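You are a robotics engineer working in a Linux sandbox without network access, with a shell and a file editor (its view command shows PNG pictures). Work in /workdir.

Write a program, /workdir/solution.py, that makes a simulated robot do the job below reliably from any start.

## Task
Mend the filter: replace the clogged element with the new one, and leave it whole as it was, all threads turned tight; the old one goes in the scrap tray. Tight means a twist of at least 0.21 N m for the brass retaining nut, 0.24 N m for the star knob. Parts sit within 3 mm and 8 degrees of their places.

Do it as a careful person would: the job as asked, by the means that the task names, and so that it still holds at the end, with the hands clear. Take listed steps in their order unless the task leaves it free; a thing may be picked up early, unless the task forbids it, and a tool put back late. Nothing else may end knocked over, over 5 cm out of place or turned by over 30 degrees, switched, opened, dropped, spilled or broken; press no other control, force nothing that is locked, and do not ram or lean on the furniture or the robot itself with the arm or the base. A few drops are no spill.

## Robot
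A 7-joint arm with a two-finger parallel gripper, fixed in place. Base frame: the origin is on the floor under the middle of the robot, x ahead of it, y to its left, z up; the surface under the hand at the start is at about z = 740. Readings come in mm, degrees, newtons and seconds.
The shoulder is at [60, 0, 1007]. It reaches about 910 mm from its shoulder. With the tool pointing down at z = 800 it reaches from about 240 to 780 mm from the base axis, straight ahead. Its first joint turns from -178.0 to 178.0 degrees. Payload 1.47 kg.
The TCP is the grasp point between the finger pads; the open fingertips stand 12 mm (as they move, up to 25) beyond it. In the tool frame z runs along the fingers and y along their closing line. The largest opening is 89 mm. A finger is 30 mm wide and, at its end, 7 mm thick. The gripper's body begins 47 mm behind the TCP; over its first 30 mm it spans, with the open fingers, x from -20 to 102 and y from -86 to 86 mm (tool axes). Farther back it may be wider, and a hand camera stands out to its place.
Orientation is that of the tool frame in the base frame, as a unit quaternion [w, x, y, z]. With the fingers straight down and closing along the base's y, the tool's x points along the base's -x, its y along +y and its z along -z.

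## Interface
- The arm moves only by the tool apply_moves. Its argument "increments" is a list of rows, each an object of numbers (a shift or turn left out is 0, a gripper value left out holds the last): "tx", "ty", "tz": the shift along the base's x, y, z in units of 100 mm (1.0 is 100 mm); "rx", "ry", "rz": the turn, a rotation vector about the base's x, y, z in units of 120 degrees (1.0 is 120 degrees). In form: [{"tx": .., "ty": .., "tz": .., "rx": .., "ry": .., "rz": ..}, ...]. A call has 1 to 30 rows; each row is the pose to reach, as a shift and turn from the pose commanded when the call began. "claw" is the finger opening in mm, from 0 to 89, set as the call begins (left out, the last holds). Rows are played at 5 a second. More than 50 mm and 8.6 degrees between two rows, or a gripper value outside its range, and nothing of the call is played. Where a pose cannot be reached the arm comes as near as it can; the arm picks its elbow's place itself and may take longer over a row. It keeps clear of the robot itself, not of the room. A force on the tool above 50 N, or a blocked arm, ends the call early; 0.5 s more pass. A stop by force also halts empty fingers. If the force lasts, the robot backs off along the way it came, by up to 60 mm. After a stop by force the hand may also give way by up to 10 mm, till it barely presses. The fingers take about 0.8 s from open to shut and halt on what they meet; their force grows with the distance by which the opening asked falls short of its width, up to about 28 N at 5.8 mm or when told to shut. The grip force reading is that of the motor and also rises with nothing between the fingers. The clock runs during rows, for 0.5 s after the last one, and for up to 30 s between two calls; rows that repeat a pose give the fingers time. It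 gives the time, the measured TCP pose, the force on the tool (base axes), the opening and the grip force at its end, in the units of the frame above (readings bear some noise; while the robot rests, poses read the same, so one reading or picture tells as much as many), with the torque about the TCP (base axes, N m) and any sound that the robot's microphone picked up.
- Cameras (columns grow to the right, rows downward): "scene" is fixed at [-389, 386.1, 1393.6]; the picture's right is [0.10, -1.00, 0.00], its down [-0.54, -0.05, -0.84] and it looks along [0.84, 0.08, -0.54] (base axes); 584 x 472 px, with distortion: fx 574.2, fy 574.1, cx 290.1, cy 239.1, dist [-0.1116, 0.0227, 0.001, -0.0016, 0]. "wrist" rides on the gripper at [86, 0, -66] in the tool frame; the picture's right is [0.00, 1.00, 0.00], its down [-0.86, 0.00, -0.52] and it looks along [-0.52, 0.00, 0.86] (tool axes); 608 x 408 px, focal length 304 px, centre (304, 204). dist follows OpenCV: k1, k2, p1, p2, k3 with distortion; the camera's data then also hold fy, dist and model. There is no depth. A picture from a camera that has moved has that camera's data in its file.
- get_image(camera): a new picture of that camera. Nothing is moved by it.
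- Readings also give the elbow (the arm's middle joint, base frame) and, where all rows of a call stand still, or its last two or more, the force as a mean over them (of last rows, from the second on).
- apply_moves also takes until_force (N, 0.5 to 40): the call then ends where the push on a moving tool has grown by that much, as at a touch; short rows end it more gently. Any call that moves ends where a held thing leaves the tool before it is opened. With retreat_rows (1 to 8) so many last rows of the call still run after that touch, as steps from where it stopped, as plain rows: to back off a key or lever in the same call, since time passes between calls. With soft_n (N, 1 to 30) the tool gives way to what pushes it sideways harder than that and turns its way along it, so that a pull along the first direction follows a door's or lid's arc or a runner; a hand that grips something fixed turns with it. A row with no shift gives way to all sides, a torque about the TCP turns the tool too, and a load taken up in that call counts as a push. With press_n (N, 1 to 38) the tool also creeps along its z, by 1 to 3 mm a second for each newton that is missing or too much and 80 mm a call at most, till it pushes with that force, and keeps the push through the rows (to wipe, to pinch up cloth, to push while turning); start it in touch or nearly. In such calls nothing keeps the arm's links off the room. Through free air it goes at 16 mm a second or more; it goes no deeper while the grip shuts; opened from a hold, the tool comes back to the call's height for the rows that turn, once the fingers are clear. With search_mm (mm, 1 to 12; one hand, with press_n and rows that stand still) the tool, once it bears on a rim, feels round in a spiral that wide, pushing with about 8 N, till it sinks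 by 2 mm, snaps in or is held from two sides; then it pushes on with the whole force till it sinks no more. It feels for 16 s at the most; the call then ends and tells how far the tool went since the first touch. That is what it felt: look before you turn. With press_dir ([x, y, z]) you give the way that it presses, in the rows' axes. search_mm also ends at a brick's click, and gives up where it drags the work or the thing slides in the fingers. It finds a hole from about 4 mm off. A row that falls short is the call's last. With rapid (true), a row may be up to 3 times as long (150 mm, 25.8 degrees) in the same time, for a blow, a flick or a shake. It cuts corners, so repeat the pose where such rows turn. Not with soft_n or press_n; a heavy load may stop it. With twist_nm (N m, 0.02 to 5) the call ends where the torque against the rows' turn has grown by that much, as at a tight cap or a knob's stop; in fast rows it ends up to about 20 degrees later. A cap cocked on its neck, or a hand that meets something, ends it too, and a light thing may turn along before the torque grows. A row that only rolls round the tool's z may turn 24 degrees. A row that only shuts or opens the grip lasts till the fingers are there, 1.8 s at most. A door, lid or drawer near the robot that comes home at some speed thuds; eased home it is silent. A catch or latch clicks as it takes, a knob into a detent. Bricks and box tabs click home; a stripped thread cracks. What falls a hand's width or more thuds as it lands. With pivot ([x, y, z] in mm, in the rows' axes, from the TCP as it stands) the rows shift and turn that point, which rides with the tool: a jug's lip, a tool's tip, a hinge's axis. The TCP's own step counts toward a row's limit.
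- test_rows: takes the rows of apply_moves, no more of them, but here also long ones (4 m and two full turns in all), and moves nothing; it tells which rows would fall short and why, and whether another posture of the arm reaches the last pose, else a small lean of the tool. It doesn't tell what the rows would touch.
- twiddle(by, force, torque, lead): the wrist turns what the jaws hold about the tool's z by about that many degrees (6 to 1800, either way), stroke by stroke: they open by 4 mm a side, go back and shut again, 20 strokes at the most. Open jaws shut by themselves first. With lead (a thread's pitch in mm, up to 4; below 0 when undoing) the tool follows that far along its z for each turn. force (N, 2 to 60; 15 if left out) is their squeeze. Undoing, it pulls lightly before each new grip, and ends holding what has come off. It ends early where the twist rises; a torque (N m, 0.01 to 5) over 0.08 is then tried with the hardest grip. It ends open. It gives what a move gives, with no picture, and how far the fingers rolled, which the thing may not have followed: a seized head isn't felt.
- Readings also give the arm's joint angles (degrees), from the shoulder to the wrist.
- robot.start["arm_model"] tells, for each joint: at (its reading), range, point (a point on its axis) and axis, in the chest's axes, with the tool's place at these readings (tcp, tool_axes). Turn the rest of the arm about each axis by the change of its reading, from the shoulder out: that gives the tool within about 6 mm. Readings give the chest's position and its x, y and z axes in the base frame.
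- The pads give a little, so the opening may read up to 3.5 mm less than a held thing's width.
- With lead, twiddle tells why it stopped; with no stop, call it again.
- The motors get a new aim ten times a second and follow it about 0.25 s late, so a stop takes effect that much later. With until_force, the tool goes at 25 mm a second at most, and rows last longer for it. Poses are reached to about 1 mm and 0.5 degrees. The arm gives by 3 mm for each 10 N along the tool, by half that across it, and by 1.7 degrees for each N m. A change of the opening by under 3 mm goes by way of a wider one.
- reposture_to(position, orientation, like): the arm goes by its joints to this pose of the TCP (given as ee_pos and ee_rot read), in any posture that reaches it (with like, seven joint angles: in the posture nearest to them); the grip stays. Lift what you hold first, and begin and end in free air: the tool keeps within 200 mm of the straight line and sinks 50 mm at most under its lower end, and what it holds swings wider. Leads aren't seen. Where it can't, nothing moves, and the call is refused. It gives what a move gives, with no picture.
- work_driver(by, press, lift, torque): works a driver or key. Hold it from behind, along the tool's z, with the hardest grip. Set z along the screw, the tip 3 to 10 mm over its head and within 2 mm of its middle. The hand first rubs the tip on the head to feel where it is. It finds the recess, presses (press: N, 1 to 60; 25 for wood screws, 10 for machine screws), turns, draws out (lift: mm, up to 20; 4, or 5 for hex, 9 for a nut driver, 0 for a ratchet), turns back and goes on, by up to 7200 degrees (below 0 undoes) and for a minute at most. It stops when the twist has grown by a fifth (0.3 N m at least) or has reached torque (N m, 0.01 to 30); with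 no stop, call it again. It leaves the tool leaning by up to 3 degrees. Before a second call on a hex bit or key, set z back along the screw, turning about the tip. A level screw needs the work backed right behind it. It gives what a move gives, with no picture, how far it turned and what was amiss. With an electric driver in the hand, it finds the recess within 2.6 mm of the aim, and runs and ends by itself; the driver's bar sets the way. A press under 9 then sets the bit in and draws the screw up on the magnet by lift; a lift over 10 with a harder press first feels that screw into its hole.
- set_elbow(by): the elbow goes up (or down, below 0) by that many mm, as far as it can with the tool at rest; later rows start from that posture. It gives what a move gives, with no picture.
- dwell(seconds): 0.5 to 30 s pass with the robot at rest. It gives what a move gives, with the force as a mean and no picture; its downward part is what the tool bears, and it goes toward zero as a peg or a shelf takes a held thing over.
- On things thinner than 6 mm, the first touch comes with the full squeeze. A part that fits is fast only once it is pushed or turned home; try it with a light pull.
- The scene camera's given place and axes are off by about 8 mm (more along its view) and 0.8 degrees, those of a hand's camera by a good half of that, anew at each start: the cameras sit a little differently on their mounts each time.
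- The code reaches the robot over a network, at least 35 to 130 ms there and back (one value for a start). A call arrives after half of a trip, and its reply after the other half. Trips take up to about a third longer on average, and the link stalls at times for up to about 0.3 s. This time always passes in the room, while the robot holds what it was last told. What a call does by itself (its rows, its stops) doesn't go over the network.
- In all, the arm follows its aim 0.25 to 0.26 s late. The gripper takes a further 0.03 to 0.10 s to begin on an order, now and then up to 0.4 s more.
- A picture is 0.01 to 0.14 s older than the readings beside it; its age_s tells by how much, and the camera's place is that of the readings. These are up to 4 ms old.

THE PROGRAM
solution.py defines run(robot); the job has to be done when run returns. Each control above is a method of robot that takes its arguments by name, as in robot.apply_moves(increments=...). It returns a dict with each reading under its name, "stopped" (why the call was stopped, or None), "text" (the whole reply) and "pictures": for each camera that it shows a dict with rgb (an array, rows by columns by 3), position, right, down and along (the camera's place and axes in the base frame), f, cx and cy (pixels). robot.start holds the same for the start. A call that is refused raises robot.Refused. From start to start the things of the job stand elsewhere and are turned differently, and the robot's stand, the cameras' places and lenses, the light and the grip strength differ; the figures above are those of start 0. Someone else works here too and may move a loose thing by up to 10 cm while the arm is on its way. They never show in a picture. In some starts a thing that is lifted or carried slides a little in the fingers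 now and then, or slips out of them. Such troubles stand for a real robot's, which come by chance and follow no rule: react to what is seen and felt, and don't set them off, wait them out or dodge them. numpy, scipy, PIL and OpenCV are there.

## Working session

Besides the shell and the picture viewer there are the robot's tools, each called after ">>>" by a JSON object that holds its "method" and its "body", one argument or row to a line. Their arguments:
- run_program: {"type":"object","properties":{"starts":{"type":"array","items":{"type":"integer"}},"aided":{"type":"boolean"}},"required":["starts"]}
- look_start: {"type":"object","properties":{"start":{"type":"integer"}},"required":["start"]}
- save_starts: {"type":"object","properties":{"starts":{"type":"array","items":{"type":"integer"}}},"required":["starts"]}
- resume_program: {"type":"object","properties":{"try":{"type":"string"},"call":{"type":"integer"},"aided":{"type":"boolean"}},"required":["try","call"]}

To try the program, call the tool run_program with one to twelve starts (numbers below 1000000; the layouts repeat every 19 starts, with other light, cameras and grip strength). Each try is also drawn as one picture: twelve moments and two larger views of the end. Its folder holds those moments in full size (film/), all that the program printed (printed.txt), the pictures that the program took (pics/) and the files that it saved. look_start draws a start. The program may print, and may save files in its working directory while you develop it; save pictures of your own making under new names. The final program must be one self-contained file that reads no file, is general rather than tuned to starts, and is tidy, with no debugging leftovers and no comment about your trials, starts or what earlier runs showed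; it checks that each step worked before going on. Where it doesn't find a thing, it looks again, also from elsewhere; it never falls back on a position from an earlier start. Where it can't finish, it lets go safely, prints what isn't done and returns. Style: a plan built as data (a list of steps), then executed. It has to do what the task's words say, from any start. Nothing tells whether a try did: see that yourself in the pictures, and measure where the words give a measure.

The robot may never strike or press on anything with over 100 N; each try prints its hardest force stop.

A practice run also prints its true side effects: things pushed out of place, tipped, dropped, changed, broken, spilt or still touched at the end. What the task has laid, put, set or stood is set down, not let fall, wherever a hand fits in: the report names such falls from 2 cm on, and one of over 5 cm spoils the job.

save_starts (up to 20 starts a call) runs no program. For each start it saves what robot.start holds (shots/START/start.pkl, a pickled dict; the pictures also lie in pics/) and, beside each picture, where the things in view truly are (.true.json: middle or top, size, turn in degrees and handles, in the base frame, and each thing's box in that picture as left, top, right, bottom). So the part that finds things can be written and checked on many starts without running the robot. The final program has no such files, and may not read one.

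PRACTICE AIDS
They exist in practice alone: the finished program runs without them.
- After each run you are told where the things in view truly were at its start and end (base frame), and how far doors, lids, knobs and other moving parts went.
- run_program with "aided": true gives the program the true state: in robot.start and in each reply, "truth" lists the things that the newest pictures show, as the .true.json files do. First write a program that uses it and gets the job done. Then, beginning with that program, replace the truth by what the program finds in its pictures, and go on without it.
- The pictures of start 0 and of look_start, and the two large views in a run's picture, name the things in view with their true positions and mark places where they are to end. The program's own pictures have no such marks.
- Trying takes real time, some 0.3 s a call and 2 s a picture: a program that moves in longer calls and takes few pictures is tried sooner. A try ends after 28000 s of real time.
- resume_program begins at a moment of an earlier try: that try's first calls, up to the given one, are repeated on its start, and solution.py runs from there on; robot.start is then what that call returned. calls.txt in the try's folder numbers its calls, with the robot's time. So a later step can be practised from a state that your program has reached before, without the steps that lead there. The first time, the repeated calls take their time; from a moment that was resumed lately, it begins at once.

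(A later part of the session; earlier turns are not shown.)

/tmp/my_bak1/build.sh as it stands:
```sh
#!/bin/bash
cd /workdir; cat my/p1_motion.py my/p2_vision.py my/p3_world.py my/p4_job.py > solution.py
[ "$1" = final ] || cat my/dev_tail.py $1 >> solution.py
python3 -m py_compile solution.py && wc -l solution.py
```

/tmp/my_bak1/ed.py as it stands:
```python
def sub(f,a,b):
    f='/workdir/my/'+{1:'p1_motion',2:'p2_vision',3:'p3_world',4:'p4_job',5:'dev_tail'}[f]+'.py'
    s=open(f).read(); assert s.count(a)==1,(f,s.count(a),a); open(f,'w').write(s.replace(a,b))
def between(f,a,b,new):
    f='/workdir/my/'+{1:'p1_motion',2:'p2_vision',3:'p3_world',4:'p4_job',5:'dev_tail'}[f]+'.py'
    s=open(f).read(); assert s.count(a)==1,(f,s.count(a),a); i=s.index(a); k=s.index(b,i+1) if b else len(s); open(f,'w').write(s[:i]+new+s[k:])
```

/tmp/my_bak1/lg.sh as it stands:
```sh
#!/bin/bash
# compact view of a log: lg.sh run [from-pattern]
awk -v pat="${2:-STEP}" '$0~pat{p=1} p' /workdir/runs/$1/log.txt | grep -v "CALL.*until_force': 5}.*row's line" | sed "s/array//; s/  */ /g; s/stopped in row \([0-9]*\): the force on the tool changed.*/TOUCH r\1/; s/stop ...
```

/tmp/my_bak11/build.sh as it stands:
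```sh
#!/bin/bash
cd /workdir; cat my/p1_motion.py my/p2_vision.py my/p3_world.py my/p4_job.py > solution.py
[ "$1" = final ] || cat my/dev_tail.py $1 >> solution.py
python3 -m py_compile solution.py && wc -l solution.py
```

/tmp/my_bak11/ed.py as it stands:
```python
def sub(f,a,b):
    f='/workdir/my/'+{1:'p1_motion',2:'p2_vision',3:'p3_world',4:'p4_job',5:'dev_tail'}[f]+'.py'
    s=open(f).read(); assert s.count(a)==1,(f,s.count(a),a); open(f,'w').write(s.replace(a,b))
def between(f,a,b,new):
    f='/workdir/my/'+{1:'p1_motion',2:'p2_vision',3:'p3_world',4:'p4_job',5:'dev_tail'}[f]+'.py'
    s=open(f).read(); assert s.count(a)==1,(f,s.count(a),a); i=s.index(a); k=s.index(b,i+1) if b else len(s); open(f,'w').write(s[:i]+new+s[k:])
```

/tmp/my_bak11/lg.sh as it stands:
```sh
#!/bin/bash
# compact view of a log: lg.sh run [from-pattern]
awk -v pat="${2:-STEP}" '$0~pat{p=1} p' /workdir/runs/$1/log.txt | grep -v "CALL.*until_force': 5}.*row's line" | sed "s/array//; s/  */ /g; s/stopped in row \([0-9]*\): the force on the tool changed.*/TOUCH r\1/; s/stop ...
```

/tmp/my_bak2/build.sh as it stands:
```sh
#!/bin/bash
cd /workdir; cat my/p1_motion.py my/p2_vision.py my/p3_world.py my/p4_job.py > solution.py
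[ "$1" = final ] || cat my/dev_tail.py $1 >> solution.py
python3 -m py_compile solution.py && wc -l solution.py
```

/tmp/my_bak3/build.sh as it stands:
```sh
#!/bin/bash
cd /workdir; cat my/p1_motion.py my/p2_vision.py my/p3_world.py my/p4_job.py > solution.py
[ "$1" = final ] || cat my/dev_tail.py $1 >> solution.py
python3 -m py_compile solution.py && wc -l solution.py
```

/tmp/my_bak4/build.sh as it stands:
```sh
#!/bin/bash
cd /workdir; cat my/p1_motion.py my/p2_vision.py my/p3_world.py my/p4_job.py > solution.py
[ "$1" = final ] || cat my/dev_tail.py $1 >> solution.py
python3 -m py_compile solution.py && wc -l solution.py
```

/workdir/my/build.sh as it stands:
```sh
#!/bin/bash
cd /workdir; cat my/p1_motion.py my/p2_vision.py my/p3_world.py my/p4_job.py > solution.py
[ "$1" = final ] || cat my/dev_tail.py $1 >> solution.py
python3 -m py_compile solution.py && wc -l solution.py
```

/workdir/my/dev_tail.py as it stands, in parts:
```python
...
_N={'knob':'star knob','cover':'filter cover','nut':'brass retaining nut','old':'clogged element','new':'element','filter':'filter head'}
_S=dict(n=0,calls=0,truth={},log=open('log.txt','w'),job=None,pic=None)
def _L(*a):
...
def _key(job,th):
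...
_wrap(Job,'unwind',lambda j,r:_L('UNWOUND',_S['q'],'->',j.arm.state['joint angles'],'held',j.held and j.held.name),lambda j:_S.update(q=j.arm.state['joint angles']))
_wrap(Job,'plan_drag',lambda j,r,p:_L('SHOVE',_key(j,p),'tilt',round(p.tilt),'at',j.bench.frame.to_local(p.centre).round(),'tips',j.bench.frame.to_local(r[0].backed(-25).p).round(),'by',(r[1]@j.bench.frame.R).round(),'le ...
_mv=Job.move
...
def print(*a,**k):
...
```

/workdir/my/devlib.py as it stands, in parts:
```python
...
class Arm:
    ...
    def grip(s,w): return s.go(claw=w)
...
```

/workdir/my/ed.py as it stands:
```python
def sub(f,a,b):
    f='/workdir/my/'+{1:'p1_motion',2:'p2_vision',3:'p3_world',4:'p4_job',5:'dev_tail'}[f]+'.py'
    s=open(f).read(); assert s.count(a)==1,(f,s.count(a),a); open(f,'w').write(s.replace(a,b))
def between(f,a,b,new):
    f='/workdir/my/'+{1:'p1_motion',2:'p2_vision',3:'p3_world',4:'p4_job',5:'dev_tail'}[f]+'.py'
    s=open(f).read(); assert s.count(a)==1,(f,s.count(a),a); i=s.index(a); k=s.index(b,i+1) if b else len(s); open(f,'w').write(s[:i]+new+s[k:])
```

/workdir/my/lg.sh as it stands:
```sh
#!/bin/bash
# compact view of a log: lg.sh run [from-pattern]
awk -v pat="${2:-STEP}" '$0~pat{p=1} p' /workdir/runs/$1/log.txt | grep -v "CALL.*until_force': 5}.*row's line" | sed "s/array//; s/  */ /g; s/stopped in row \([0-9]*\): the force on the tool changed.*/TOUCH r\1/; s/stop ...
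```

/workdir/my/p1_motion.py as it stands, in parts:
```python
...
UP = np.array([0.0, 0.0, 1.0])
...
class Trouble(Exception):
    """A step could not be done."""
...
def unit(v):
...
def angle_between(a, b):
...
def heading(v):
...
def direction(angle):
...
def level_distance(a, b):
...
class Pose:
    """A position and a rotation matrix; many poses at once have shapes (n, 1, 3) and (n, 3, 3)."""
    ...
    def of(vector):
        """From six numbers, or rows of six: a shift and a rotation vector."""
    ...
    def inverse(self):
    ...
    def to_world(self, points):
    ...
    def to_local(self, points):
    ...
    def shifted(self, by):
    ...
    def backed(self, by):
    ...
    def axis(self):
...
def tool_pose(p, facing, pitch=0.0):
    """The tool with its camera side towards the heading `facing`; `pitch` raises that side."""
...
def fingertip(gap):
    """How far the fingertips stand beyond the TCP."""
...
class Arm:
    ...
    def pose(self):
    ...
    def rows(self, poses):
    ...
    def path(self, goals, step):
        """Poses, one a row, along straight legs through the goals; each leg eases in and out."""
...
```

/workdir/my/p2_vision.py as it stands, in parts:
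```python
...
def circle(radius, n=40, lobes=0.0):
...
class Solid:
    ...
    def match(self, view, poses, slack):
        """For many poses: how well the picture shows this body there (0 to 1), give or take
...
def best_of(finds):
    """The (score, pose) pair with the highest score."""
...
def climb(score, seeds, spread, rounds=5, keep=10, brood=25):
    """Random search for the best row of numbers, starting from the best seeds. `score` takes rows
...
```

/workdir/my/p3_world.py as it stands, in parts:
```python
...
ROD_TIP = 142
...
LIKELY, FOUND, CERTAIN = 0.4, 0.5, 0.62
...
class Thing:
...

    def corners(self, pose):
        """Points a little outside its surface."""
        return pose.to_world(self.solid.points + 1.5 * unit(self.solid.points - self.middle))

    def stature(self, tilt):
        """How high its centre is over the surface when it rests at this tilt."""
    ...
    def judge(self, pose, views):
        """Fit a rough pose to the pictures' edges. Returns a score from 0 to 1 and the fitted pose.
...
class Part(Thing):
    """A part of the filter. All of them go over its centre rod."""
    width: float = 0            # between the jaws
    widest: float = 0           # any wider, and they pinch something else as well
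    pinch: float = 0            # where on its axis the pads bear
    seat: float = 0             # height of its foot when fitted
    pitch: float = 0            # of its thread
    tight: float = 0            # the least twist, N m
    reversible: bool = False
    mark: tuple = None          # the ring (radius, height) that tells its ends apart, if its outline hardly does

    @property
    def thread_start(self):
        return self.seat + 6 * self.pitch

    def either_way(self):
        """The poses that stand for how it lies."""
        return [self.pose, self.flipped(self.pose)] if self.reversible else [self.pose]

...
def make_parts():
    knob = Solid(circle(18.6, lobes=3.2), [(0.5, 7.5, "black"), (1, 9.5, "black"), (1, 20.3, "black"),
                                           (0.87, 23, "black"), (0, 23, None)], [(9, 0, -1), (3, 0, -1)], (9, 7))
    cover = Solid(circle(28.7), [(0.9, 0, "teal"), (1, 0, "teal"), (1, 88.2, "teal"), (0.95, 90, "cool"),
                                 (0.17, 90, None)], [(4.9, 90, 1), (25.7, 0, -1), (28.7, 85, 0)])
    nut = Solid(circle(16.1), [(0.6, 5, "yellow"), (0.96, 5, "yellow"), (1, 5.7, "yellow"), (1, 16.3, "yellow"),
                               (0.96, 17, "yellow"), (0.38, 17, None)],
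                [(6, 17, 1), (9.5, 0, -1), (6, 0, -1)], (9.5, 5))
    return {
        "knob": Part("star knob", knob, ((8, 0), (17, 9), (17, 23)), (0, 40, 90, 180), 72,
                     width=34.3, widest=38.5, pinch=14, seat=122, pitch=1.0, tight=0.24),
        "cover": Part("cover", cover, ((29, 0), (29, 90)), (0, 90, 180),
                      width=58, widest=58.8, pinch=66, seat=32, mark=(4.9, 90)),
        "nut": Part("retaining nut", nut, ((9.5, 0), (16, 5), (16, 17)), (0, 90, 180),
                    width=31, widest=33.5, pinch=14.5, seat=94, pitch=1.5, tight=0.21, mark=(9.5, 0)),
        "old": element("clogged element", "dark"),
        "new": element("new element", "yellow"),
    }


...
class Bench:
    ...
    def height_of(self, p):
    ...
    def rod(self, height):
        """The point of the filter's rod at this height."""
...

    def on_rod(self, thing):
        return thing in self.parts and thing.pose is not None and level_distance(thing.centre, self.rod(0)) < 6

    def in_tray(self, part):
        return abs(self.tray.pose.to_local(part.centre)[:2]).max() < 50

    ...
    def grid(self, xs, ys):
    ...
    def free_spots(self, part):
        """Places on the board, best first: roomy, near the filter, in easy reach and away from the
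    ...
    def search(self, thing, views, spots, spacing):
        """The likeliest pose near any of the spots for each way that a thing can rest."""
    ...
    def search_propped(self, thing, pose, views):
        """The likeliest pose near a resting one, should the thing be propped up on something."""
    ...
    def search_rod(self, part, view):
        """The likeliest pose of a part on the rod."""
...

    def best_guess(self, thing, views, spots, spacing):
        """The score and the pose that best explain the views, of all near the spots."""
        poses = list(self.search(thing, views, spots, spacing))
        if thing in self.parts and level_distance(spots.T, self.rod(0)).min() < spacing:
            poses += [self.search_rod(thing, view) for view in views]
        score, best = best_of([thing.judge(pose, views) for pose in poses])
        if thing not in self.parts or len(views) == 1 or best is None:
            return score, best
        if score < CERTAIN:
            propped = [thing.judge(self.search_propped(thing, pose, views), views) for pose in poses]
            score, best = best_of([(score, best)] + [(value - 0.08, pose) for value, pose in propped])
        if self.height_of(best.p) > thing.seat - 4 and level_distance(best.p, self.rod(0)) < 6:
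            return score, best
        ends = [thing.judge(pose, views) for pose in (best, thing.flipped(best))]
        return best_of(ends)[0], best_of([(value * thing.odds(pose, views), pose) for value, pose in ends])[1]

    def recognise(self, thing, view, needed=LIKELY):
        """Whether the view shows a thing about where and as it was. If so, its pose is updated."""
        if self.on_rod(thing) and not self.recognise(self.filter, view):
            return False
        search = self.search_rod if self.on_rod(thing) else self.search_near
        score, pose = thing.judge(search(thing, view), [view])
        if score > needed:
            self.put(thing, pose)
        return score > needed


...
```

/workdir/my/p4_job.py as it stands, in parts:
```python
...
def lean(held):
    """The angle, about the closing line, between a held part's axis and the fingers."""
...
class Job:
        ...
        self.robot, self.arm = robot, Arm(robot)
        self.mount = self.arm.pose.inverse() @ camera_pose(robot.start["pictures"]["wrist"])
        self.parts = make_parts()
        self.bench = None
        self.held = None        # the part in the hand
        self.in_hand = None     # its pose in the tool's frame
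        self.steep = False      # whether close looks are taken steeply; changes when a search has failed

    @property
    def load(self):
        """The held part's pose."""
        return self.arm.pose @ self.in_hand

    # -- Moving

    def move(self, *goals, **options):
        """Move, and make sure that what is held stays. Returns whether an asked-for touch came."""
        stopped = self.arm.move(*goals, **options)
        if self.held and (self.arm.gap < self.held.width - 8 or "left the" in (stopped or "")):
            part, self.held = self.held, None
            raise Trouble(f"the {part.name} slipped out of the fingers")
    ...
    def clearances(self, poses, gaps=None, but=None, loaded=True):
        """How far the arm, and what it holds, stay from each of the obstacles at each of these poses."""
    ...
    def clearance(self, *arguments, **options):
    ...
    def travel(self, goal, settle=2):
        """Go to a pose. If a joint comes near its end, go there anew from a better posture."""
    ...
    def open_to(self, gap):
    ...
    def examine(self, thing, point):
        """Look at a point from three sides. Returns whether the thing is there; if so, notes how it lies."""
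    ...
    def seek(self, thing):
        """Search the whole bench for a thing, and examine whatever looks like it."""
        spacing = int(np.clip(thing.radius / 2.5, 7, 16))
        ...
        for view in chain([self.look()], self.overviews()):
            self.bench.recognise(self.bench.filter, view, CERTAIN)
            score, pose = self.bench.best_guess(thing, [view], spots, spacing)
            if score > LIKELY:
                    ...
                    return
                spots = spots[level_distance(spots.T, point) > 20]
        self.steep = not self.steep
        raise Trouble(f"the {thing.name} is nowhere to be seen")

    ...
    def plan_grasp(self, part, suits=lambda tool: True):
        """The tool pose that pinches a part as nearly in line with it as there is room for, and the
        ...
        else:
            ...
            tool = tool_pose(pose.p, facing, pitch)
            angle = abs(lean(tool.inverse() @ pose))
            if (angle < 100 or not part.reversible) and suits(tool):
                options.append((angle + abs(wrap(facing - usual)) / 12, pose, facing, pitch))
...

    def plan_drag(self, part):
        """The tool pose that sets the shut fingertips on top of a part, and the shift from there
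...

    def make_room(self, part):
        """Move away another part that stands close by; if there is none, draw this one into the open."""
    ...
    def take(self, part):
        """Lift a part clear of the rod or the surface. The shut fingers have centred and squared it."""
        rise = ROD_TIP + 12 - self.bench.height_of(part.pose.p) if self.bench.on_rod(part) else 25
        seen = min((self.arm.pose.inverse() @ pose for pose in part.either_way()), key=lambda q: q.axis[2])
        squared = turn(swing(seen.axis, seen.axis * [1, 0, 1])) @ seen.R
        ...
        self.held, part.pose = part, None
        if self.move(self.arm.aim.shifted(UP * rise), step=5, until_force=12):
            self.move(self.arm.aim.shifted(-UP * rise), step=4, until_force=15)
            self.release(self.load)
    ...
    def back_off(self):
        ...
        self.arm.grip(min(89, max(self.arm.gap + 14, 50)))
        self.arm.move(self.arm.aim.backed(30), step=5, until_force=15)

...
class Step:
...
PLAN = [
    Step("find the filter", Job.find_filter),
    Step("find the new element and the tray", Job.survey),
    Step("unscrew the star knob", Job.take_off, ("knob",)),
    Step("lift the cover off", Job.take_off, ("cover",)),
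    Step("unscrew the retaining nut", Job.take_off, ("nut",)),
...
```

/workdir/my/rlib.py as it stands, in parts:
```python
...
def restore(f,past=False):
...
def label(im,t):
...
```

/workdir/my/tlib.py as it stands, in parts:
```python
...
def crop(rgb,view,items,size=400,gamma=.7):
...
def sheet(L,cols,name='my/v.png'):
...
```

```bash
cd /workdir; cat > /tmp/e1.py <<'E'
exec(open('/workdir/my/ed.py').read())
sub(3,'''    def corners(self, pose):
''','''    @property
    def askew(self):
        return 4 < self.tilt < 176

    def corners(self, pose):
''')
sub(3,'''    reversible: bool = False
''','''    reversible: bool = False
    hollow: bool = False
''')
sub(3,'''width=58, widest=58.8, pinch=66, seat=32, mark=(4.9, 90)),''','''width=58, widest=58.8, pinch=66, seat=32, hollow=True, mark=(4.9, 90)),''')
sub(3,'''    def on_rod(self, thing):
        return thing in self.parts and thing.pose is not None and level_distance(thing.centre, self.rod(0)) < 6
''','''    def encircles_rod(self, part, pose):
        """Whether the rod passes through the foot of a part at this pose."""
        return self.height_of(pose.p) > part.seat - 4 and level_distance(pose.p, self.rod(0)) < 6 + 8 * part.hollow

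    def on_rod(self, thing):
        return thing in self.parts and thing.pose is not None and self.encircles_rod(thing, thing.pose)
''')
sub(3,'''    def best_guess(self, thing, views, spots, spacing):
''','''    def search_hung(self, part, views):
        """The likeliest pose of a hollow part that hangs askew on the rod's tip."""
        def poses(rows):
            feet = np.clip(rows[:, :3], (-8, -8, ROD_TIP - part.height), (8, 8, ROD_TIP))
            return Pose.of(np.c_[self.rod(0) + feet, rows[:, 3:], np.zeros(len(rows))])

        def score(rows, coarse):
            return np.mean([part.solid.match(view, poses(rows), 6 * coarse) for view in views], axis=0)

        tilts = [(0, 0), *circle(12, 8), *circle(28, 12), *circle(45, 16)]
        seeds = [(0, 0, z, *tilt) for z in range(ROD_TIP - part.height, ROD_TIP - 20, 10) for tilt in tilts]
        row, _ = climb(score, seeds, (4, 4, 5, 7, 7), rounds=8, keep=16)
        return poses(row[None])[0]

    def best_guess(self, thing, views, spots, spacing):
''')
between(3,'''        poses = list(self.search(thing, views, spots, spacing))
''','''        ends = [thing.judge''','''        poses = list(self.search(thing, views, spots, spacing))
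        near_rod = thing in self.parts and level_distance(spots.T, self.rod(0)).min() < spacing + 20 * thing.hollow
        if near_rod:
            poses += [self.search_rod(thing, view) for view in views]
        score, best = best_of([thing.judge(pose, views) for pose in poses])
        if thing not in self.parts or best is None:
            return score, best
        if score < CERTAIN:
            rare = [self.search_propped(thing, pose, views) for pose in poses if len(views) > 1]
            if near_rod and thing.hollow:
                rare.append(self.search_hung(thing, views))
            finds = [thing.judge(pose, views) for pose in rare]
            score, best = best_of([(score, best)] + [(value - 0.08, pose) for value, pose in finds])
        if len(views) == 1 or self.encircles_rod(thing, best):
            return score, best
''')
sub(3,'''        search = self.search_rod if self.on_rod(thing) else self.search_near
''','''        search = self.search_rod if self.on_rod(thing) and not thing.askew else self.search_near
''')
E
python3 /tmp/e1.py; cat > my/t47.py <<'E'
exec(open('my/rlib.py').read())
L=[]
for r,a,b in (('3006',21,34),('3008',21,30),('3012',28,36),('3011',109,118),('3009',31,38),('3010',29,36)):
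    for i in range(a,b):
        try: j,v,d=restore(f'runs/040_start{r}/v{i:03d}.pkl')
        except FileNotFoundError: continue
        p=j.parts['cover']
        if p.pose is not None or j.held: continue
        sp=int(np.clip(p.radius/2.5,7,16)); spots=j.bench.grid(range(-350,371,sp),range(-180,361,sp))
        t0=time.time(); s,q=j.bench.best_guess(p,[v],spots,sp); t=d['truth'].get('filter cover')
        print(r,i,d['who'],round(s,2),q and t and ((q.to_world(p.middle)-t['centre']).round(1),round(angle_between(q.axis,UP)),t['tilt']),q and (q.p-j.bench.rod(0)).round(),round(time.time()-t0,1))
        if q is not None and len(L)<24 and i%3==0: L.append(label(crop(d['rgb'],v,[(p.solid,q)],260),f'{r} {i} {s:.2f}'))
sheet(L,6)
E
python3 my/t47.py
```

```text
3006 23 seek/look 0.56 (array([-0.3, -0.3, -4.6]), 17, 16) [-5.  2. 52.] 1.2
3006 24 views/look 0.66 (array([-0.3,  0.1,  0.1]), 17, 16) [-5.  1. 57.] 1.2
3006 25 views/look 0.51 (array([-1.5,  8. , -5.5]), 23, 16) [-8. -6. 53.] 1.1
3006 26 views/look 0.7 (array([ 0.8, -2.3, -4.4]), 18, 16) [-3.  2. 53.] 1.1
3006 27 views/look 0.69 (array([-0.8,  0.1, -2.3]), 16, 16) [-3.  3. 54.] 1.1
3006 28 views/look 0.57 (array([-0.3,  0.5, -2.4]), 17, 16) [-3.  3. 54.] 1.2
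3006 29 views/look 0.59 (array([ 5. , -5.5,  6. ]), 14, 16) [ 4. -4. 62.] 1.2
3006 30 views/look 0.46 (array([ 7.4, -4.6, 19.4]), 38, 16) [-6.  9. 84.] 1.2
3006 31 views/look 0.65 (array([ 0.1,  0.7, -0.7]), 16, 16) [-4.  3. 56.] 1.1
3006 32 views/look 0.58 (array([-3.6,  1.7, -4.2]), 15, 16) [-8.  2. 52.] 1.1
3006 33 views/look 0.14 (array([278. ,  45.6, -88.7]), 90, 16) [242.  35.  11.] 1.1
3008 23 seek/look 0.56 (array([ 0.5,  0.1, -3. ]), 19, 16) [-2.  7. 53.] 1.2
3008 24 views/look 0.61 (array([-1.3, -1.6, -3.6]), 15, 16) [-3.  3. 52.] 1.2
3008 25 views/look 0.46 (array([-5.9, 14.9, -2.3]), 23, 16) [ 0. -9. 55.] 1.2
3008 26 views/look 0.7 (array([ 2.7, -1.3, -4.4]), 19, 16) [-1.  7. 52.] 1.2
3008 27 views/look 0.73 (array([-0.9, -1.6, -1.5]), 18, 16) [-3.  7. 55.] 1.3
3008 28 views/look 0.7 (array([-0.3, -0.1, -1.2]), 16, 16) [-2.  7. 55.] 1.1
3008 29 views/look 0.48 (array([-4.5,  2.8, -4. ]), 17, 16) [ 7.  8. 52.] 1.1
3012 29 seek/look 0.67 (array([-0.7,  0.6, -1. ]), 7, 7) [-5. -3. 57.] 1.1
3012 30 views/look 0.66 (array([ 1.6, -0.2, -4.4]), 8, 7) [-4. -4. 54.] 1.1
3012 31 views/look 0.68 (array([-0.3,  0.6, -0.7]), 7, 7) [-4. -4. 58.] 1.2
3012 32 views/look 0.61 (array([-0.8,  0.3, -2.2]), 7, 7) [-4. -4. 56.] 1.2
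3012 33 views/look 0.69 (array([-0.4, -0.1, -1.4]), 8, 7) [-5. -5. 57.] 1.2
3012 34 views/look 0.53 (array([-4.2, 11.8, -0.9]), 22, 7) [-3. -5. 60.] 1.2
3012 35 views/look 0.67 (array([-4.5,  1.9, -6.3]), 6, 7) [-7. -1. 52.] 1.2
3011 111 seek/look 0.71 (array([ 0. , -0.5, -2.1]), 49, 48) [ -2.  -0. 109.] 1.2
3011 112 views/look 0.79 (array([-3.1, -0.9, -7.1]), 50, 48) [ -3.  -0. 104.] 1.1
3011 113 views/look 0.8 (array([ 0.2,  0.1, -0.5]), 48, 48) [ -1.   1. 110.] 1.2
3011 114 views/look 0.73 (array([ 0.3,  0.8, -0.2]), 16, 16) [ 1. -4. 56.] 1.1
3011 115 views/look 0.52 (array([-0.7,  1.1, -2.5]), 15, 16) [ 0. -3. 53.] 1.0
3011 116 views/look 0.52 (array([-0.7, -0.9, -4.8]), 19, 16) [ 0. -8. 52.] 1.0
3011 117 views/look 0.71 (array([ 1.4, -0.2, -4.1]), 17, 16) [ 1. -5. 52.] 1.1
3009 33 seek/look 0.65 (array([-2.6, -2.8, -1.7]), 0, 6) [-2. -2. 54.] 0.9
3009 34 views/look 0.64 (array([ 0.2, -0.8, -1.6]), 4, 6) [ 2.  2. 55.] 1.1
3009 35 views/look 0.68 (array([ 0.1, -0.5, -0.8]), 7, 6) [ 5.  4. 56.] 1.1
3009 36 views/look 0.62 (array([-1.2,  1.5, -2.8]), 8, 6) [ 4.  5. 54.] 1.2
3009 37 views/look 0.7 (array([-1.4, -1.4, -4.4]), 7, 6) [ 3.  3. 52.] 1.2
3010 29 seek/look 0.71 (array([1.8, 2.3, 0.1]), 17, 16) [ 8. -0. 57.] 1.2
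3010 30 views/look 0.56 (array([-1.7, -1. , -4.2]), 16, 16) [ 1. -4. 52.] 1.1
3010 31 views/look 0.46 (array([ 1.1,  0.6, -5.1]), 23, 16) [ 5. -9. 53.] 1.1
3010 32 views/look 0.51 (array([ 26.5, -10.2,  -8.4]), 40, 16) [-7.  3. 57.] 1.1
3010 33 views/look 0.63 (array([-0. ,  1. , -2.5]), 15, 16) [ 5. -3. 54.] 1.2
3010 34 views/look 0.66 (array([ 0.1,  0.5, -0.7]), 16, 16) [ 6. -4. 56.] 1.1
3010 35 views/look 0.68 (array([-2.1,  1.8, -4.8]), 18, 16) [ 5. -3. 52.] 1.2
```

```bash
cd /workdir; cat > /tmp/e2.py <<'E'
exec(open('/workdir/my/ed.py').read())
sub(3,'''    @property
    def askew(self):
        return 4 < self.tilt < 176

''','')
sub(3,'''    def in_tray(self, part):
''','''    def hangs_askew(self, thing):
        return self.on_rod(thing) and thing.hollow and thing.tilt > 4

    def in_tray(self, part):
''')
sub(3,'self.on_rod(thing) and not thing.askew else','self.on_rod(thing) and not self.hangs_askew(thing) else')
# seek
sub(4,'''            self.bench.recognise(self.bench.filter, view, CERTAIN)
            score, pose = self.bench.best_guess(thing, [view], spots, spacing)''','''            score, pose = self.bench.best_guess(thing, [view], spots, spacing)''')
sub(4,'''        self.steep = not self.steep
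''','''        self.examine(self.bench.filter, self.bench.filter.centre)
        self.steep = not self.steep
''')
sub(4,'''        """Search the whole bench for a thing, and examine whatever looks like it."""''',
'''        """Search the whole bench for a thing, and examine whatever looks like it. If nothing does,
        measure the filter anew: the thing may be on its rod, and may have pushed it aside."""''')
# grasp
sub(4,'''            angle = abs(lean(tool.inverse() @ pose))
            if (angle < 100''','''            angle = angle_between(-tool.axis, pose.axis)
            if (angle < 100''')
# take
between(4,'''        rise = ROD_TIP + 12 - self.bench.height_of(part.pose.p) if self.bench.on_rod(part) else 25
''','''        seen = min(''','''        rise = UP * (ROD_TIP + 12 - self.bench.height_of(part.pose.p) if self.bench.on_rod(part) else 25)
        if self.bench.hangs_askew(part):
            rise = self.bench.rod(ROD_TIP + part.radius) - part.pose.p
''')
sub(4,'''        if self.move(self.arm.aim.shifted(UP * rise), step=5, until_force=12):
            self.move(self.arm.aim.shifted(-UP * rise), step=4, until_force=15)''','''        if self.move(self.arm.aim.shifted(rise), step=5, until_force=12):
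            self.move(self.arm.aim.shifted(-rise), step=4, until_force=15)''')
sub(4,'self.arm.move(self.arm.aim.backed(30), step=5, until_force=15)','self.arm.move(self.arm.aim.backed(60), step=5, until_force=15)')
E
python3 /tmp/e2.py; my/lg.sh 040_start3004 LETGO 210 | head -90
```

```text
[104 t187] LETGO take off 4 star knob foot 157 gap 0.1 (([-15., -73., 11.]), 180)
[105 t188] PRINT unscrew the star knob: the star knob slipped out of the fingers
[109 t192] v19 recognise filter True (0.84, 0) (filter 0.84 at [-0.2 0.2] e0.2)
[109 t192] v19 guess1 knob 0.83 [(0.7, 0), (0.75, 40), (0.48, 90), (0.83, 180), (0.03, 0)] err [0. 0.4 0.7] tilt 180.0/180 [-15. -73. 12.]
[116 t207] v22 guess3 knob 0.76 [(0.45, 0), (0.54, 40), (0.48, 90), (0.76, 180), (0.76, 180), (0.22, 0)] err [0.3 0.5 0.7] tilt 180.0/180 [-15. -72. 12.]
[116 t207] grasp knob None
[116 t207] SHOVE knob tilt 180 at [-15. -72. 12.] tips [-12. -71. 20.] by [-40. -19. 0.] lean 20
[119 t215]  {'until_force': 3} [242.4, 344.0, 807.4] F [0.2, 0.6, 0.7] T 0.05 gap 0.0 | TOUCH r20
[120 t220]  {'press_n': 4} [206.8, 356.8, 792.1] F [-0.1, 1.4, -0.2] T 0.0 gap 0.0 | None | 
[129 t244] v25 guess3 knob 0.77 [(0.42, 0), (0.52, 40), (0.37, 90), (0.77, 180), (0.77, 180), (0.24, 0)] err [0.7 0.3 0.7] tilt 180.0/180 [-15. -72. 12.]
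[129 t244] grasp knob None
[129 t244] SHOVE knob tilt 180 at [-15. -72. 12.] tips [-11. -71. 20.] by [-40. -19. 0.] lean 20
[132 t251]  {'until_force': 3} [243.8, 344.1, 807.6] F [-0.2, 0.8, 0.8] T -0.01 gap 0.1 | TOUCH r20
[133 t256]  {'press_n': 4} [207.4, 357.0, 792.4] F [-0.5, 0.8, 0.7] T 0.02 gap 0.1 | None | 
[142 t279] v28 guess3 knob 0.76 [(0.44, 0), (0.51, 40), (0.35, 90), (0.76, 180), (0.76, 180), (0.24, 0)] err [0.7 0.2 0.7] tilt 180.0/180 [-15. -72. 12.]
[142 t279] grasp knob None
[142 t279] SHOVE knob tilt 180 at [-15. -72. 12.] tips [-11. -71. 20.] by [-40. -19. 0.] lean 20
[145 t286]  {'until_force': 3} [243.9, 343.9, 807.8] F [0.0, -0.2, 0.6] T 0.01 gap 0.0 | TOUCH r20
[146 t290]  {'press_n': 4} [207.4, 357.1, 792.0] F [0.5, 0.0, -0.4] T 0.03 gap 0.0 | None | 
[155 t314] v31 guess3 knob 0.78 [(0.46, 0), (0.5, 40), (0.36, 90), (0.78, 180), (0.78, 180), (0.23, 0)] err [0.6 0.3 0.7] tilt 180.0/180 [-15. -72. 12.]
[155 t314] grasp knob None
[157 t321] CALL reposture_to [311.1, 382.3, 1119.7] F [0.3, 0.6, 0.3] T 0.03 gap 88.7 | None | 
[157 t323] UNWOUND [-16.9, -15.4, 91.8, 135.8, -4.4, 50.7, 112.7] -> [54.1, -12.2, 2.3, 107.7, 0.6, 74.1, -0.3] held None
[157 t323] SHOVE knob tilt 180 at [-15. -72. 12.] tips [-11. -71. 20.] by [-40. -19. 0.] lean 20
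[160 t328]  {'until_force': 3} [243.9, 343.4, 807.7] F [-0.3, -0.1, 1.3] T 0.0 gap 0.0 | TOUCH r20
[161 t333]  {'press_n': 4} [206.9, 357.0, 792.3] F [0.2, -0.1, -0.1] T 0.03 gap 0.0 | None | 
[170 t356] v34 guess3 knob 0.76 [(0.44, 0), (0.51, 40), (0.34, 90), (0.76, 180), (0.76, 180), (0.24, 0)] err [0.8 0.2 0.7] tilt 180.0/180 [-15. -72. 12.]
[170 t356] grasp knob None
[170 t356] SHOVE knob tilt 180 at [-15. -72. 12.] tips [-11. -71. 20.] by [-40. -19. 0.] lean 20
[173 t363]  {'until_force': 3} [243.6, 343.6, 807.7] F [0.4, 0.0, 0.9] T 0.0 gap 0.1 | TOUCH r20
[174 t368]  {'press_n': 4} [206.9, 356.6, 791.6] F [-0.1, 0.2, -0.1] T 0.0 gap 0.1 | None | 
[183 t392] v37 guess3 knob 0.76 [(0.4, 0), (0.48, 40), (0.38, 90), (0.76, 180), (0.76, 180), (0.24, 0)] err [0.6 0.2 0.7] tilt 180.0/180 [-15. -72. 12.]
[183 t392] grasp knob None
[185 t399] CALL reposture_to [311.2, 382.3, 1119.7] F [0.7, -0.8, -0.3] T -0.02 gap 88.9 | None | 
[185 t400] UNWOUND [-16.5, -17.5, 91.2, 135.8, -1.4, 50.7, 110.5] -> [54.3, -11.8, 2.0, 107.2, 0.6, 74.6, -0.5] held None
[185 t400] SHOVE knob tilt 180 at [-15. -72. 12.] tips [-11. -71. 20.] by [-40. -19. 0.] lean 20
[188 t406]  {'until_force': 3} [242.9, 342.8, 807.5] F [1.2, -0.7, 1.0] T 0.01 gap 0.1 | TOUCH r20
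[189 t411]  {'press_n': 4} [207.0, 356.2, 792.2] F [-0.3, 0.0, -0.1] T 0.0 gap 0.1 | None | 
[198 t434] v40 guess3 knob 0.76 [(0.45, 0), (0.53, 40), (0.35, 90), (0.76, 180), (0.76, 180), (0.23, 0)] err [-0.2 0. 0.7] tilt 180.0/180 [-14. -72. 12.]
[198 t434] PRINT unscrew the star knob: the fingers do not get round the star knob
[201 t440] grasp knob None
[201 t440] SHOVE knob tilt 180 at [-14. -72. 12.] tips [-11. -71. 20.] by [-40. -19. 0.] lean 20
[204 t446]  {'until_force': 3} [243.5, 343.2, 807.8] F [0.1, -0.3, 1.2] T -0.01 gap 0.0 | TOUCH r20
[205 t450]  {'press_n': 4} [207.0, 356.3, 791.2] F [0.6, 0.2, 0.6] T -0.02 gap 0.0 | None | 
[214 t474] v43 guess3 knob 0.77 [(0.41, 0), (0.5, 40), (0.37, 90), (0.77, 180), (0.77, 180), (0.23, 0)] err [-0.2 -0.1 0.7] tilt 180.0/180 [-14. -72. 12.]
[214 t474] grasp knob None
[216 t481] CALL reposture_to [310.8, 381.8, 1119.8] F [0.6, 0.0, 0.4] T 0.03 gap 88.6 | None | 
[216 t482] UNWOUND [-17.0, -15.5, 92.0, 135.9, -4.4, 50.6, 113.0] -> [55.2, -11.9, 1.2, 107.3, 0.7, 74.6, -0.6] held None
[216 t482] SHOVE knob tilt 180 at [-14. -72. 12.] tips [-11. -71. 20.] by [-40. -19. 0.] lean 20
[219 t488]  {'until_force': 3} [244.3, 343.7, 808.0] F [0.9, 0.3, 1.1] T 0.01 gap 0.0 | TOUCH r20
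[220 t492]  {'press_n': 4} [207.7, 356.5, 792.6] F [0.1, 0.0, 0.7] T 0.01 gap 0.0 | None | 
[229 t516] v46 guess3 knob 0.76 [(0.42, 0), (0.5, 40), (0.36, 90), (0.76, 180), (0.76, 180), (0.26, 0)] err [-0.1 0. 0.7] tilt 180.0/180 [-14. -72. 12.]
[229 t516] grasp knob None
[229 t516] SHOVE knob tilt 180 at [-14. -72. 12.] tips [-11. -71. 20.] by [-40. -19. 0.] lean 20
[232 t523]  {'until_force': 3} [244.6, 343.8, 807.9] F [-0.8, -0.4, 0.9] T 0.01 gap 0.1 | TOUCH r20
[233 t528]  {'press_n': 4} [207.5, 356.9, 792.0] F [-0.9, -0.1, 0.6] T 0.03 gap 0.1 | None | 
[242 t552] v49 guess3 knob 0.76 [(0.44, 0), (0.49, 40), (0.37, 90), (0.76, 180), (0.76, 180), (0.2, 0)] err [-0.2 -0.1 0.7] tilt 180.0/180 [-14. -72. 12.]
[242 t552] grasp knob None
[244 t559] CALL reposture_to [311.1, 382.2, 1120.5] F [0.1, -0.4, 0.3] T 0.02 gap 88.8 | None | 
[244 t560] UNWOUND [-16.3, -16.5, 91.3, 136.0, -3.4, 50.5, 112.1] -> [54.2, -11.7, 2.1, 106.9, 0.5, 74.9, -0.4] held None
[244 t560] SHOVE knob tilt 180 at [-14. -72. 12.] tips [-11. -71. 20.] by [-40. -19. 0.] lean 20
[247 t566]  {'until_force': 3} [243.8, 343.5, 807.4] F [0.1, -0.6, 0.7] T 0.05 gap 0.2 | TOUCH r21
[248 t571]  {'press_n': 4} [208.1, 357.4, 792.0] F [0.4, 0.9, -0.5] T 0.01 gap 0.2 | None | 
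[257 t595] v52 guess3 knob 0.77 [(0.44, 0), (0.5, 40), (0.32, 90), (0.77, 180), (0.77, 180), (0.24, 0)] err [-0.1 -0.2 0.7] tilt 180.0/180 [-14. -72. 12.]
[257 t595] grasp knob None
[257 t595] SHOVE knob tilt 180 at [-14. -72. 12.] tips [-11. -71. 20.] by [-40. -19. 0.] lean 20
[260 t602]  {'until_force': 3} [243.5, 342.4, 807.5] F [0.2, 0.2, 0.9] T -0.03 gap 0.0 | TOUCH r20
[261 t606]  {'press_n': 4} [207.2, 355.3, 792.1] F [-0.6, -0.5, -0.4] T 0.01 gap 0.0 | None | 
[270 t630] v55 guess3 knob 0.77 [(0.44, 0), (0.5, 40), (0.37, 90), (0.77, 180), (0.77, 180), (0.22, 0)] err [-0.1 -0.1 0.7] tilt 180.0/180 [-14. -72. 12.]
[270 t630] grasp knob None
[272 t637] CALL reposture_to [310.2, 381.9, 1119.8] F [-0.2, -0.1, 0.3] T 0.02 gap 88.8 | None | 
[272 t639] UNWOUND [-16.7, -15.4, 91.9, 135.9, -4.6, 50.8, 113.2] -> [54.3, -12.1, 2.2, 107.5, 0.5, 74.5, -0.3] held None
[272 t639] SHOVE knob tilt 180 at [-14. -72. 12.] tips [-11. -71. 20.] by [-40. -19. 0.] lean 20
[275 t644]  {'until_force': 3} [244.7, 343.5, 808.0] F [0.5, -0.4, 1.2] T -0.03 gap 0.0 | TOUCH r20
[276 t649]  {'press_n': 4} [208.3, 357.3, 792.6] F [0.3, 0.1, -0.7] T -0.02 gap 0.0 | None | 
[285 t672] v58 guess3 knob 0.75 [(0.49, 0), (0.55, 40), (0.36, 90), (0.75, 180), (0.75, 180), (0.21, 0)] err [-0. 0.1 0.7] tilt 180.0/180 [-14. -72. 12.]
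[285 t672] PRINT unscrew the star knob: the fingers do not get round the star knob
[288 t679] grasp knob None
[288 t679] SHOVE knob tilt 180 at [-14. -72. 12.] tips [-11. -70. 20.] by [-40. -19. 0.] lean 20
[291 t684]  {'until_force': 3} [243.7, 343.1, 807.7] F [0.0, 0.1, 0.5] T 0.0 gap 0.0 | TOUCH r20
[292 t688]  {'press_n': 4} [207.0, 356.9, 792.0] F [0.7, -0.5, 0.6] T -0.03 gap 0.0 | None | 
[301 t712] v61 guess3 knob 0.77 [(0.43, 0), (0.52, 40), (0.39, 90), (0.77, 180), (0.77, 180), (0.25, 0)] err [0.1 0. 0.7] tilt 180.0/180 [-14. -72. 12.]
[301 t712] grasp knob None
[303 t719] CALL reposture_to [310.5, 382.2, 1120.0] F [0.3, -1.1, -0.6] T -0.01 gap 88.8 | None | 
[303 t720] UNWOUND [-17.1, -15.1, 92.1, 135.8, -4.7, 50.8, 113.2] -> [54.6, -12.0, 1.9, 107.3, 0.6, 74.5, -0.3] held None
[303 t720] SHOVE knob tilt 180 at [-14. -72. 12.] tips [-11. -70. 20.] by [-40. -19. 0.] lean 20
[306 t726]  {'until_force': 3} [245.1, 343.7, 807.8] F [0.5, 0.0, 1.1] T -0.02 gap 0.1 | TOUCH r20
[307 t731]  {'press_n': 4} [208.0, 357.2, 791.8] F [0.9, 0.1, 0.2] T 0.03 gap 0.1 | None | 
[316 t754] v64 guess3 knob 0.77 [(0.45, 0), (0.52, 40), (0.37, 90), (0.77, 180), (0.77, 180), (0.24, 0)] err [ 0.1 -0.1 0.7] tilt 180.0/180 [-14. -72. 12.]
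[316 t754] grasp knob None
```

```bash
cd /workdir; python3 my/t46.py; python3 - <<'E'
import pickle
d=pickle.load(open('/workdir/shots/0/start.pkl','rb')) if __import__('os').path.exists('/workdir/shots/0/start.pkl') else None
print(d and d['arm_model']['range'])
E
```

```text
-110 -145 -40:21@1X188/21 -20:15@5X237/21 0:-11@9X320/17 20:-36@9X415/5 40:-61@9X512/1 60:-50@6X592/2
-74 -180 -40:21@1X130/-69 -20:16@5X207/-19 0:-5@9X318/-20 20:-28@9X432/-20 40:-41@9X549/-20 60:-35@9X626/-20
-38 146 -40:4@5X186/20 -20:-2@5X236/21 0:-22@5X320/16 20:-30@9X415/4 40:-27@9X519/0 60:-19@9X594/2
-2 111 -40:-20@5 -20:-22@5 0:-26@5 20:-22@5 40:-20@5 60:-21@5
34 75 -40:-35@9 -20:-20@9 0:-22@5 20:-3@5 40:-0@5 60:-15@5
70 38 -40:-61@9 -20:-34@9 0:-30@9 20:-21@9X242/21 40:17@9X188/21 60:21@1X181/7
106 0 -40:-41@9 -20:-28@9 0:-12@9 20:-11@9X207/11 40:18@9X124/-69 60:21@1X150/-69
142 -37 -40:-27@9 -20:-30@9 0:-22@5 20:-2@5X236/21 40:4@5X186/20 60:-8@5X178/7
178 -74 -40:-20@5 -20:-22@5 0:-26@5 20:-22@5 40:-20@5 60:-21@5
-146 -110 -40:-0@5 -20:-3@5 0:-22@5 20:-20@9 40:-35@9 60:-35@9
[[-175.0, 175.0], [-116.0, 118.0], [-175.0, 175.0], [-3.0, 181.0], [-175.0, 175.0], [-95.0, 178.0], [-175.0, 175.0]]
```

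```bash
cd /workdir; cat > /tmp/e3.py <<'E'
exec(open('/workdir/my/ed.py').read())
between(4,'    def plan_drag(self, part):','    def make_room','''    def plan_drag(self, part, behind):
        """The tool pose that sets the shut fingertips on top of a part or behind it, and the shift
        from there towards the open; None if there is none."""
        def openness(shift):
            way = part.centre + np.outer((0.25, 0.5, 0.75, 1), shift)
            room = self.bench.clearances(way[:, None], but=part).min(1)
            return np.minimum(room, 60).sum() + 0.3 * shift @ to_free_spot

        def start(way):
            if behind:
                extent = ((part.centre - part.corners(part.pose)) @ way).max()
                return part.centre - (extent + 17) * way + UP * (7 - part.stature(part.tilt))
            return part.centre - 4 * way + UP * (part.stature(180 - part.tilt) - 3)

        to_free_spot = unit(self.bench.free_spots(part)[0] - part.centre)
        shifts = sorted((44 * direction(angle) for angle in range(0, 360, 20)), key=openness, reverse=True)
        for shift, pitch, aside in product(shifts[:10], (0, 20, -20, 35), (0, 180, 90, 270)):
            tool = tool_pose(start(unit(shift)), heading(shift) + aside, pitch).backed(fingertip(0))
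            way = [tool.backed(60), tool, tool.shifted(shift / 2), tool.shifted(shift)]
            if all(map(within_reach, way)) and self.clearance(way, [0], part) > 2:
                return tool, shift
        return None, None

    def drag_out(self, part):
        """Draw a part that lies too tight for a hold into the open; if it does not follow, push it there."""
        before = part.centre
        for behind in (False, True):
            tool, shift = self.plan_drag(part, behind)
            if tool is None:
                continue
            self.open_to(0)
            self.travel(tool.backed(60))
            self.move(tool.backed(-8), step=3, until_force=3)
            self.move(self.arm.aim.shifted(shift), step=4, press_n=4)
            self.move(self.arm.aim.backed(60), step=20, settle=2)
            if not self.examine(part, part.centre + shift / 2):
                self.seek(part)
            if level_distance(part.centre, before) > 8:
                return
        raise Trouble(f"the {part.name} lies where the hand cannot get at it")

''')
sub(5,"lambda j,r,p:_L('SHOVE',_key(j,p),'tilt'","lambda j,r,p,b:r[0] is None and _L('NOSHOVE',b) or r[0] is not None and _L('SHOVE',b,_key(j,p),'tilt'")
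E
python3 /tmp/e3.py; cat > my/t48.py <<'E'
exec(open('my/rlib.py').read())
class A: gap=50
j,v,d=restore('runs/040_start3004/v023.pkl'); j.arm=A(); p=j.parts['knob']; F=j.bench.frame
for k in range(3):
    g=j.plan_grasp(p); print('grasp',g[0] is not None, F.to_local(p.centre))
    if g[0] is not None: break
    for b in (False,True):
        t,s=j.plan_drag(p,b); print(b,t and (F.to_local(t.backed(-25).p).round(),(s@F.R).round(),round(angle_between(t.axis,-UP)),(t.axis@F.R)))
    p.pose=p.pose.shifted(s*0.8)
E
python3 my/t48.py; grep -n "" runs/040_start3004/calls.txt | sed -n 100,110p | cut -c1-160; for r in 3006 3012 3011; do grep -m3 -A1 "LETGO.*cover" runs/040_start$r/log.txt | cut -c1-120; done
```

```text
grasp False [-15.19 -72.38  11.5 ]
False (array([-12., -71.,  20.]), array([-40., -19.,   0.]), 20, array([ 0.31,  0.14, -0.94]))
True (array([-52., -76.,   7.]), array([44.,  4.,  0.]), 20, array([ 0.34,  0.03, -0.94]))
grasp False [ 19.88 -69.3   11.5 ]
False (array([ 23., -66.,  20.]), array([-31., -31.,   0.]), 20, array([ 0.24,  0.24, -0.94]))
True None
100:100 183.4 s apply_moves
101:101 184.4 s apply_moves
102:102 185.5 s apply_moves
103:103 186.7 s apply_moves
104:104 186.8 s get_image
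105:105 187.7 s apply_moves
106:106 188.9 s apply_moves
107:107 190.4 s apply_moves
108:108 192.4 s apply_moves
109:109 192.6 s get_image
110:110 196.0 s apply_moves
[119 t211] LETGO take off 21 cover foot 158 gap 0.3 (array([  3.,   7., 100.]), 16)
[120 t212] PRINT lift the cover off: the cover slipped out of the fingers
[146 t262] LETGO take off 5 cover foot 157 gap 0.0 (array([  0.,   0., 103.]), 7)
[147 t263] PRINT lift the cover off: the cover slipped out of the fingers
[153 t268] LETGO take off 2 cover foot 158 gap 0.0 (array([-0., -1., 77.]), 0)
[154 t268] PRINT lift the cover off: the cover slipped out of the fingers
--
[572 t979] LETGO lower_onto_rod off 27 cover foot 156 gap 0.1 (array([-26.,  22., 140.]), 48)
[573 t980] PRINT put the cover on: the cover slipped out of the fingers
Traceback (most recent call last):
  File "/workdir/my/t48.py", line 9, in <module>
    p.pose=p.pose.shifted(s*0.8)
                          ~^~~~
TypeError: unsupported operand type(s) for *: 'NoneType' and 'float'
```

```bash
cd /workdir; cat > /tmp/e4.py <<'E'
exec(open('/workdir/my/ed.py').read())
sub(4,'''            tool = tool_pose(start(unit(shift)), heading(shift) + aside, pitch).backed(fingertip(0))
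''','''            tool = tool_pose(start(unit(shift)), heading(shift) + aside, pitch)
            tool = tool.shifted(-tool.R @ [-15 * np.sign(pitch), 0, fingertip(0)])
''')
sub(4,'''        """The tool pose that sets the shut fingertips on top of a part or behind it, and the shift
        from there towards the open; None if there is none."""''','''        """The tool pose that sets the lowest point of the shut fingers on top of a part or behind it,
        and the shift from there towards the open; None if there is none."""''')
E
python3 /tmp/e4.py; python3 my/t48.py 2>&1 | head -8; my/build.sh
```

```text
grasp False [-15.19 -72.38  11.5 ]
False (array([  1., -65.,  25.]), array([-40., -19.,   0.]), 20, array([ 0.31,  0.14, -0.94]))
True (array([-40., -75.,  16.]), array([44.,  4.,  0.]), 35, array([ 0.57,  0.05, -0.82]))
grasp False [ 19.88 -69.3   11.5 ]
False (array([ 33., -56.,  25.]), array([-31., -31.,   0.]), 20, array([ 0.24,  0.24, -0.94]))
True None
Traceback (most recent call last):
  File "/workdir/my/t48.py", line 9, in <module>
1888 solution.py
```

```bash
cd /workdir; cat > my/x_short.py <<'E'

PLAN[:]=PLAN[:3]
E
cat > my/x_hung.py <<'E'

# ---- practice only: let the cover go over the rod's tip on purpose
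_R=np.random.default_rng(); _DONE=set()
def _tr(j,p): j.robot.get_image(camera='wrist'); t=_S['truth'].get(_N[_key(j,p)]); return t and (j.bench.frame.to_local(np.array(t['centre'])).round(),t['tilt'])
def _letgo(j,what):
    p=j.held; foot=j.bench.height_of(j.load.p); j.arm.grip(p.width+6); j.arm.move(settle=2); j.arm.grip(0); _L('LETGO',what,p.name,'foot',round(foot),'gap',j.arm.gap,_tr(j,p))
def _move2(j,*g,**k):
    f=_sys._getframe(1); who=f.f_code.co_name; p=j.held
    if p and p.name=='cover' and g and not _DONE:
        a=j.arm.aim
        off=direction(_R.uniform(0,360))*_R.uniform(1,24)
        if who=='take' and level_distance(a.p,j.bench.rod(0))<10 and g[0].p[2]>a.p[2]:
            _DONE.add(1); _mv(j,*g,**k); _mv(j,g[0].shifted(off+UP*4),step=10); _letgo(j,f'{who} off {np.linalg.norm(off):.0f}'); _mv(j,settle=1)
        elif who=='lower_onto_rod':
            _DONE.add(1); _mv(j,a.shifted(off),step=10); _letgo(j,f'{who} off {np.linalg.norm(off):.0f}'); _mv(j,settle=1)
    return _mv(j,*g,**k)
Job.move=_move2
_again=Step('again',lambda j:_DONE.clear())
PLAN[:]=PLAN[:3]+[PLAN[3],_again,PLAN[9],_again]*2
E
my/build.sh my/x_short.py
```

```text
1890 solution.py
```

>>> {"method": "resume_program", "body": {
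  "try": "040_start3004",
  "call": 108,
  "aided": true
}}

```text
start 3004: the program crashed; ended at 194 s after 0 calls; force stops 0; side effects: none; picture: runs/042_start3004/film.png
truly, at the start (base frame, mm): element middle [328.0, 691.0, 760.0], turned -44.0 degrees; filter cover middle [311.0, 382.0, 835.0], turned -45.0 degrees; star knob middle [311.0, 382.0, 891.0], turned -45.0 degrees; scrap tray top [516.0, 311.0, 762.0], turned -45.0 degrees; filter head middle [311.0, 382.0, 829.0], turned -45.0 degrees; filter kit board middle [325.0, 396.0, 749.0], turned -45.0 degrees; scrap tray middle [516.0, 311.0, 773.0], turned -45.0 degrees
truly, at the end (base frame, mm): element middle [328.0, 691.0, 760.0], turned -44.0 degrees; filter cover middle [311.0, 382.0, 835.0], turned -45.0 degrees; scrap tray top [516.0, 311.0, 762.0], turned -45.0 degrees; filter head middle [311.0, 382.0, 829.0], turned -45.0 degrees; filter kit board middle [325.0, 396.0, 749.0], turned -45.0 degrees; scrap tray middle [516.0, 311.0, 773.0], turned -45.0 degrees; filter leaflet middle [561.0, 662.0, 873.0], turned -42.0 degrees
Traceback (most recent call last):
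  File "solution.py", line 1888, in run
    _run(_Rob(robot)); print('t',_S['job'].arm.state['t'],'calls',_S['calls'],'pics',_S['n'])
    ~~~~^^^^^^^^^^^^^
  File "solution.py", line 1793, in run
    job = Job(robot)
  File "solution.py", line 1044, in __init__
    self.mount = self.arm.pose.inverse() @ camera_pose(robot.start["pictures"]["wrist"])
                                                       ~~~~~~~~~~~~~~~~~~~~~~~^^^^^^^^^
KeyError: 'wrist'
```

```bash
cd /workdir; my/build.sh my/x_hung.py
```

```text
1907 solution.py
```

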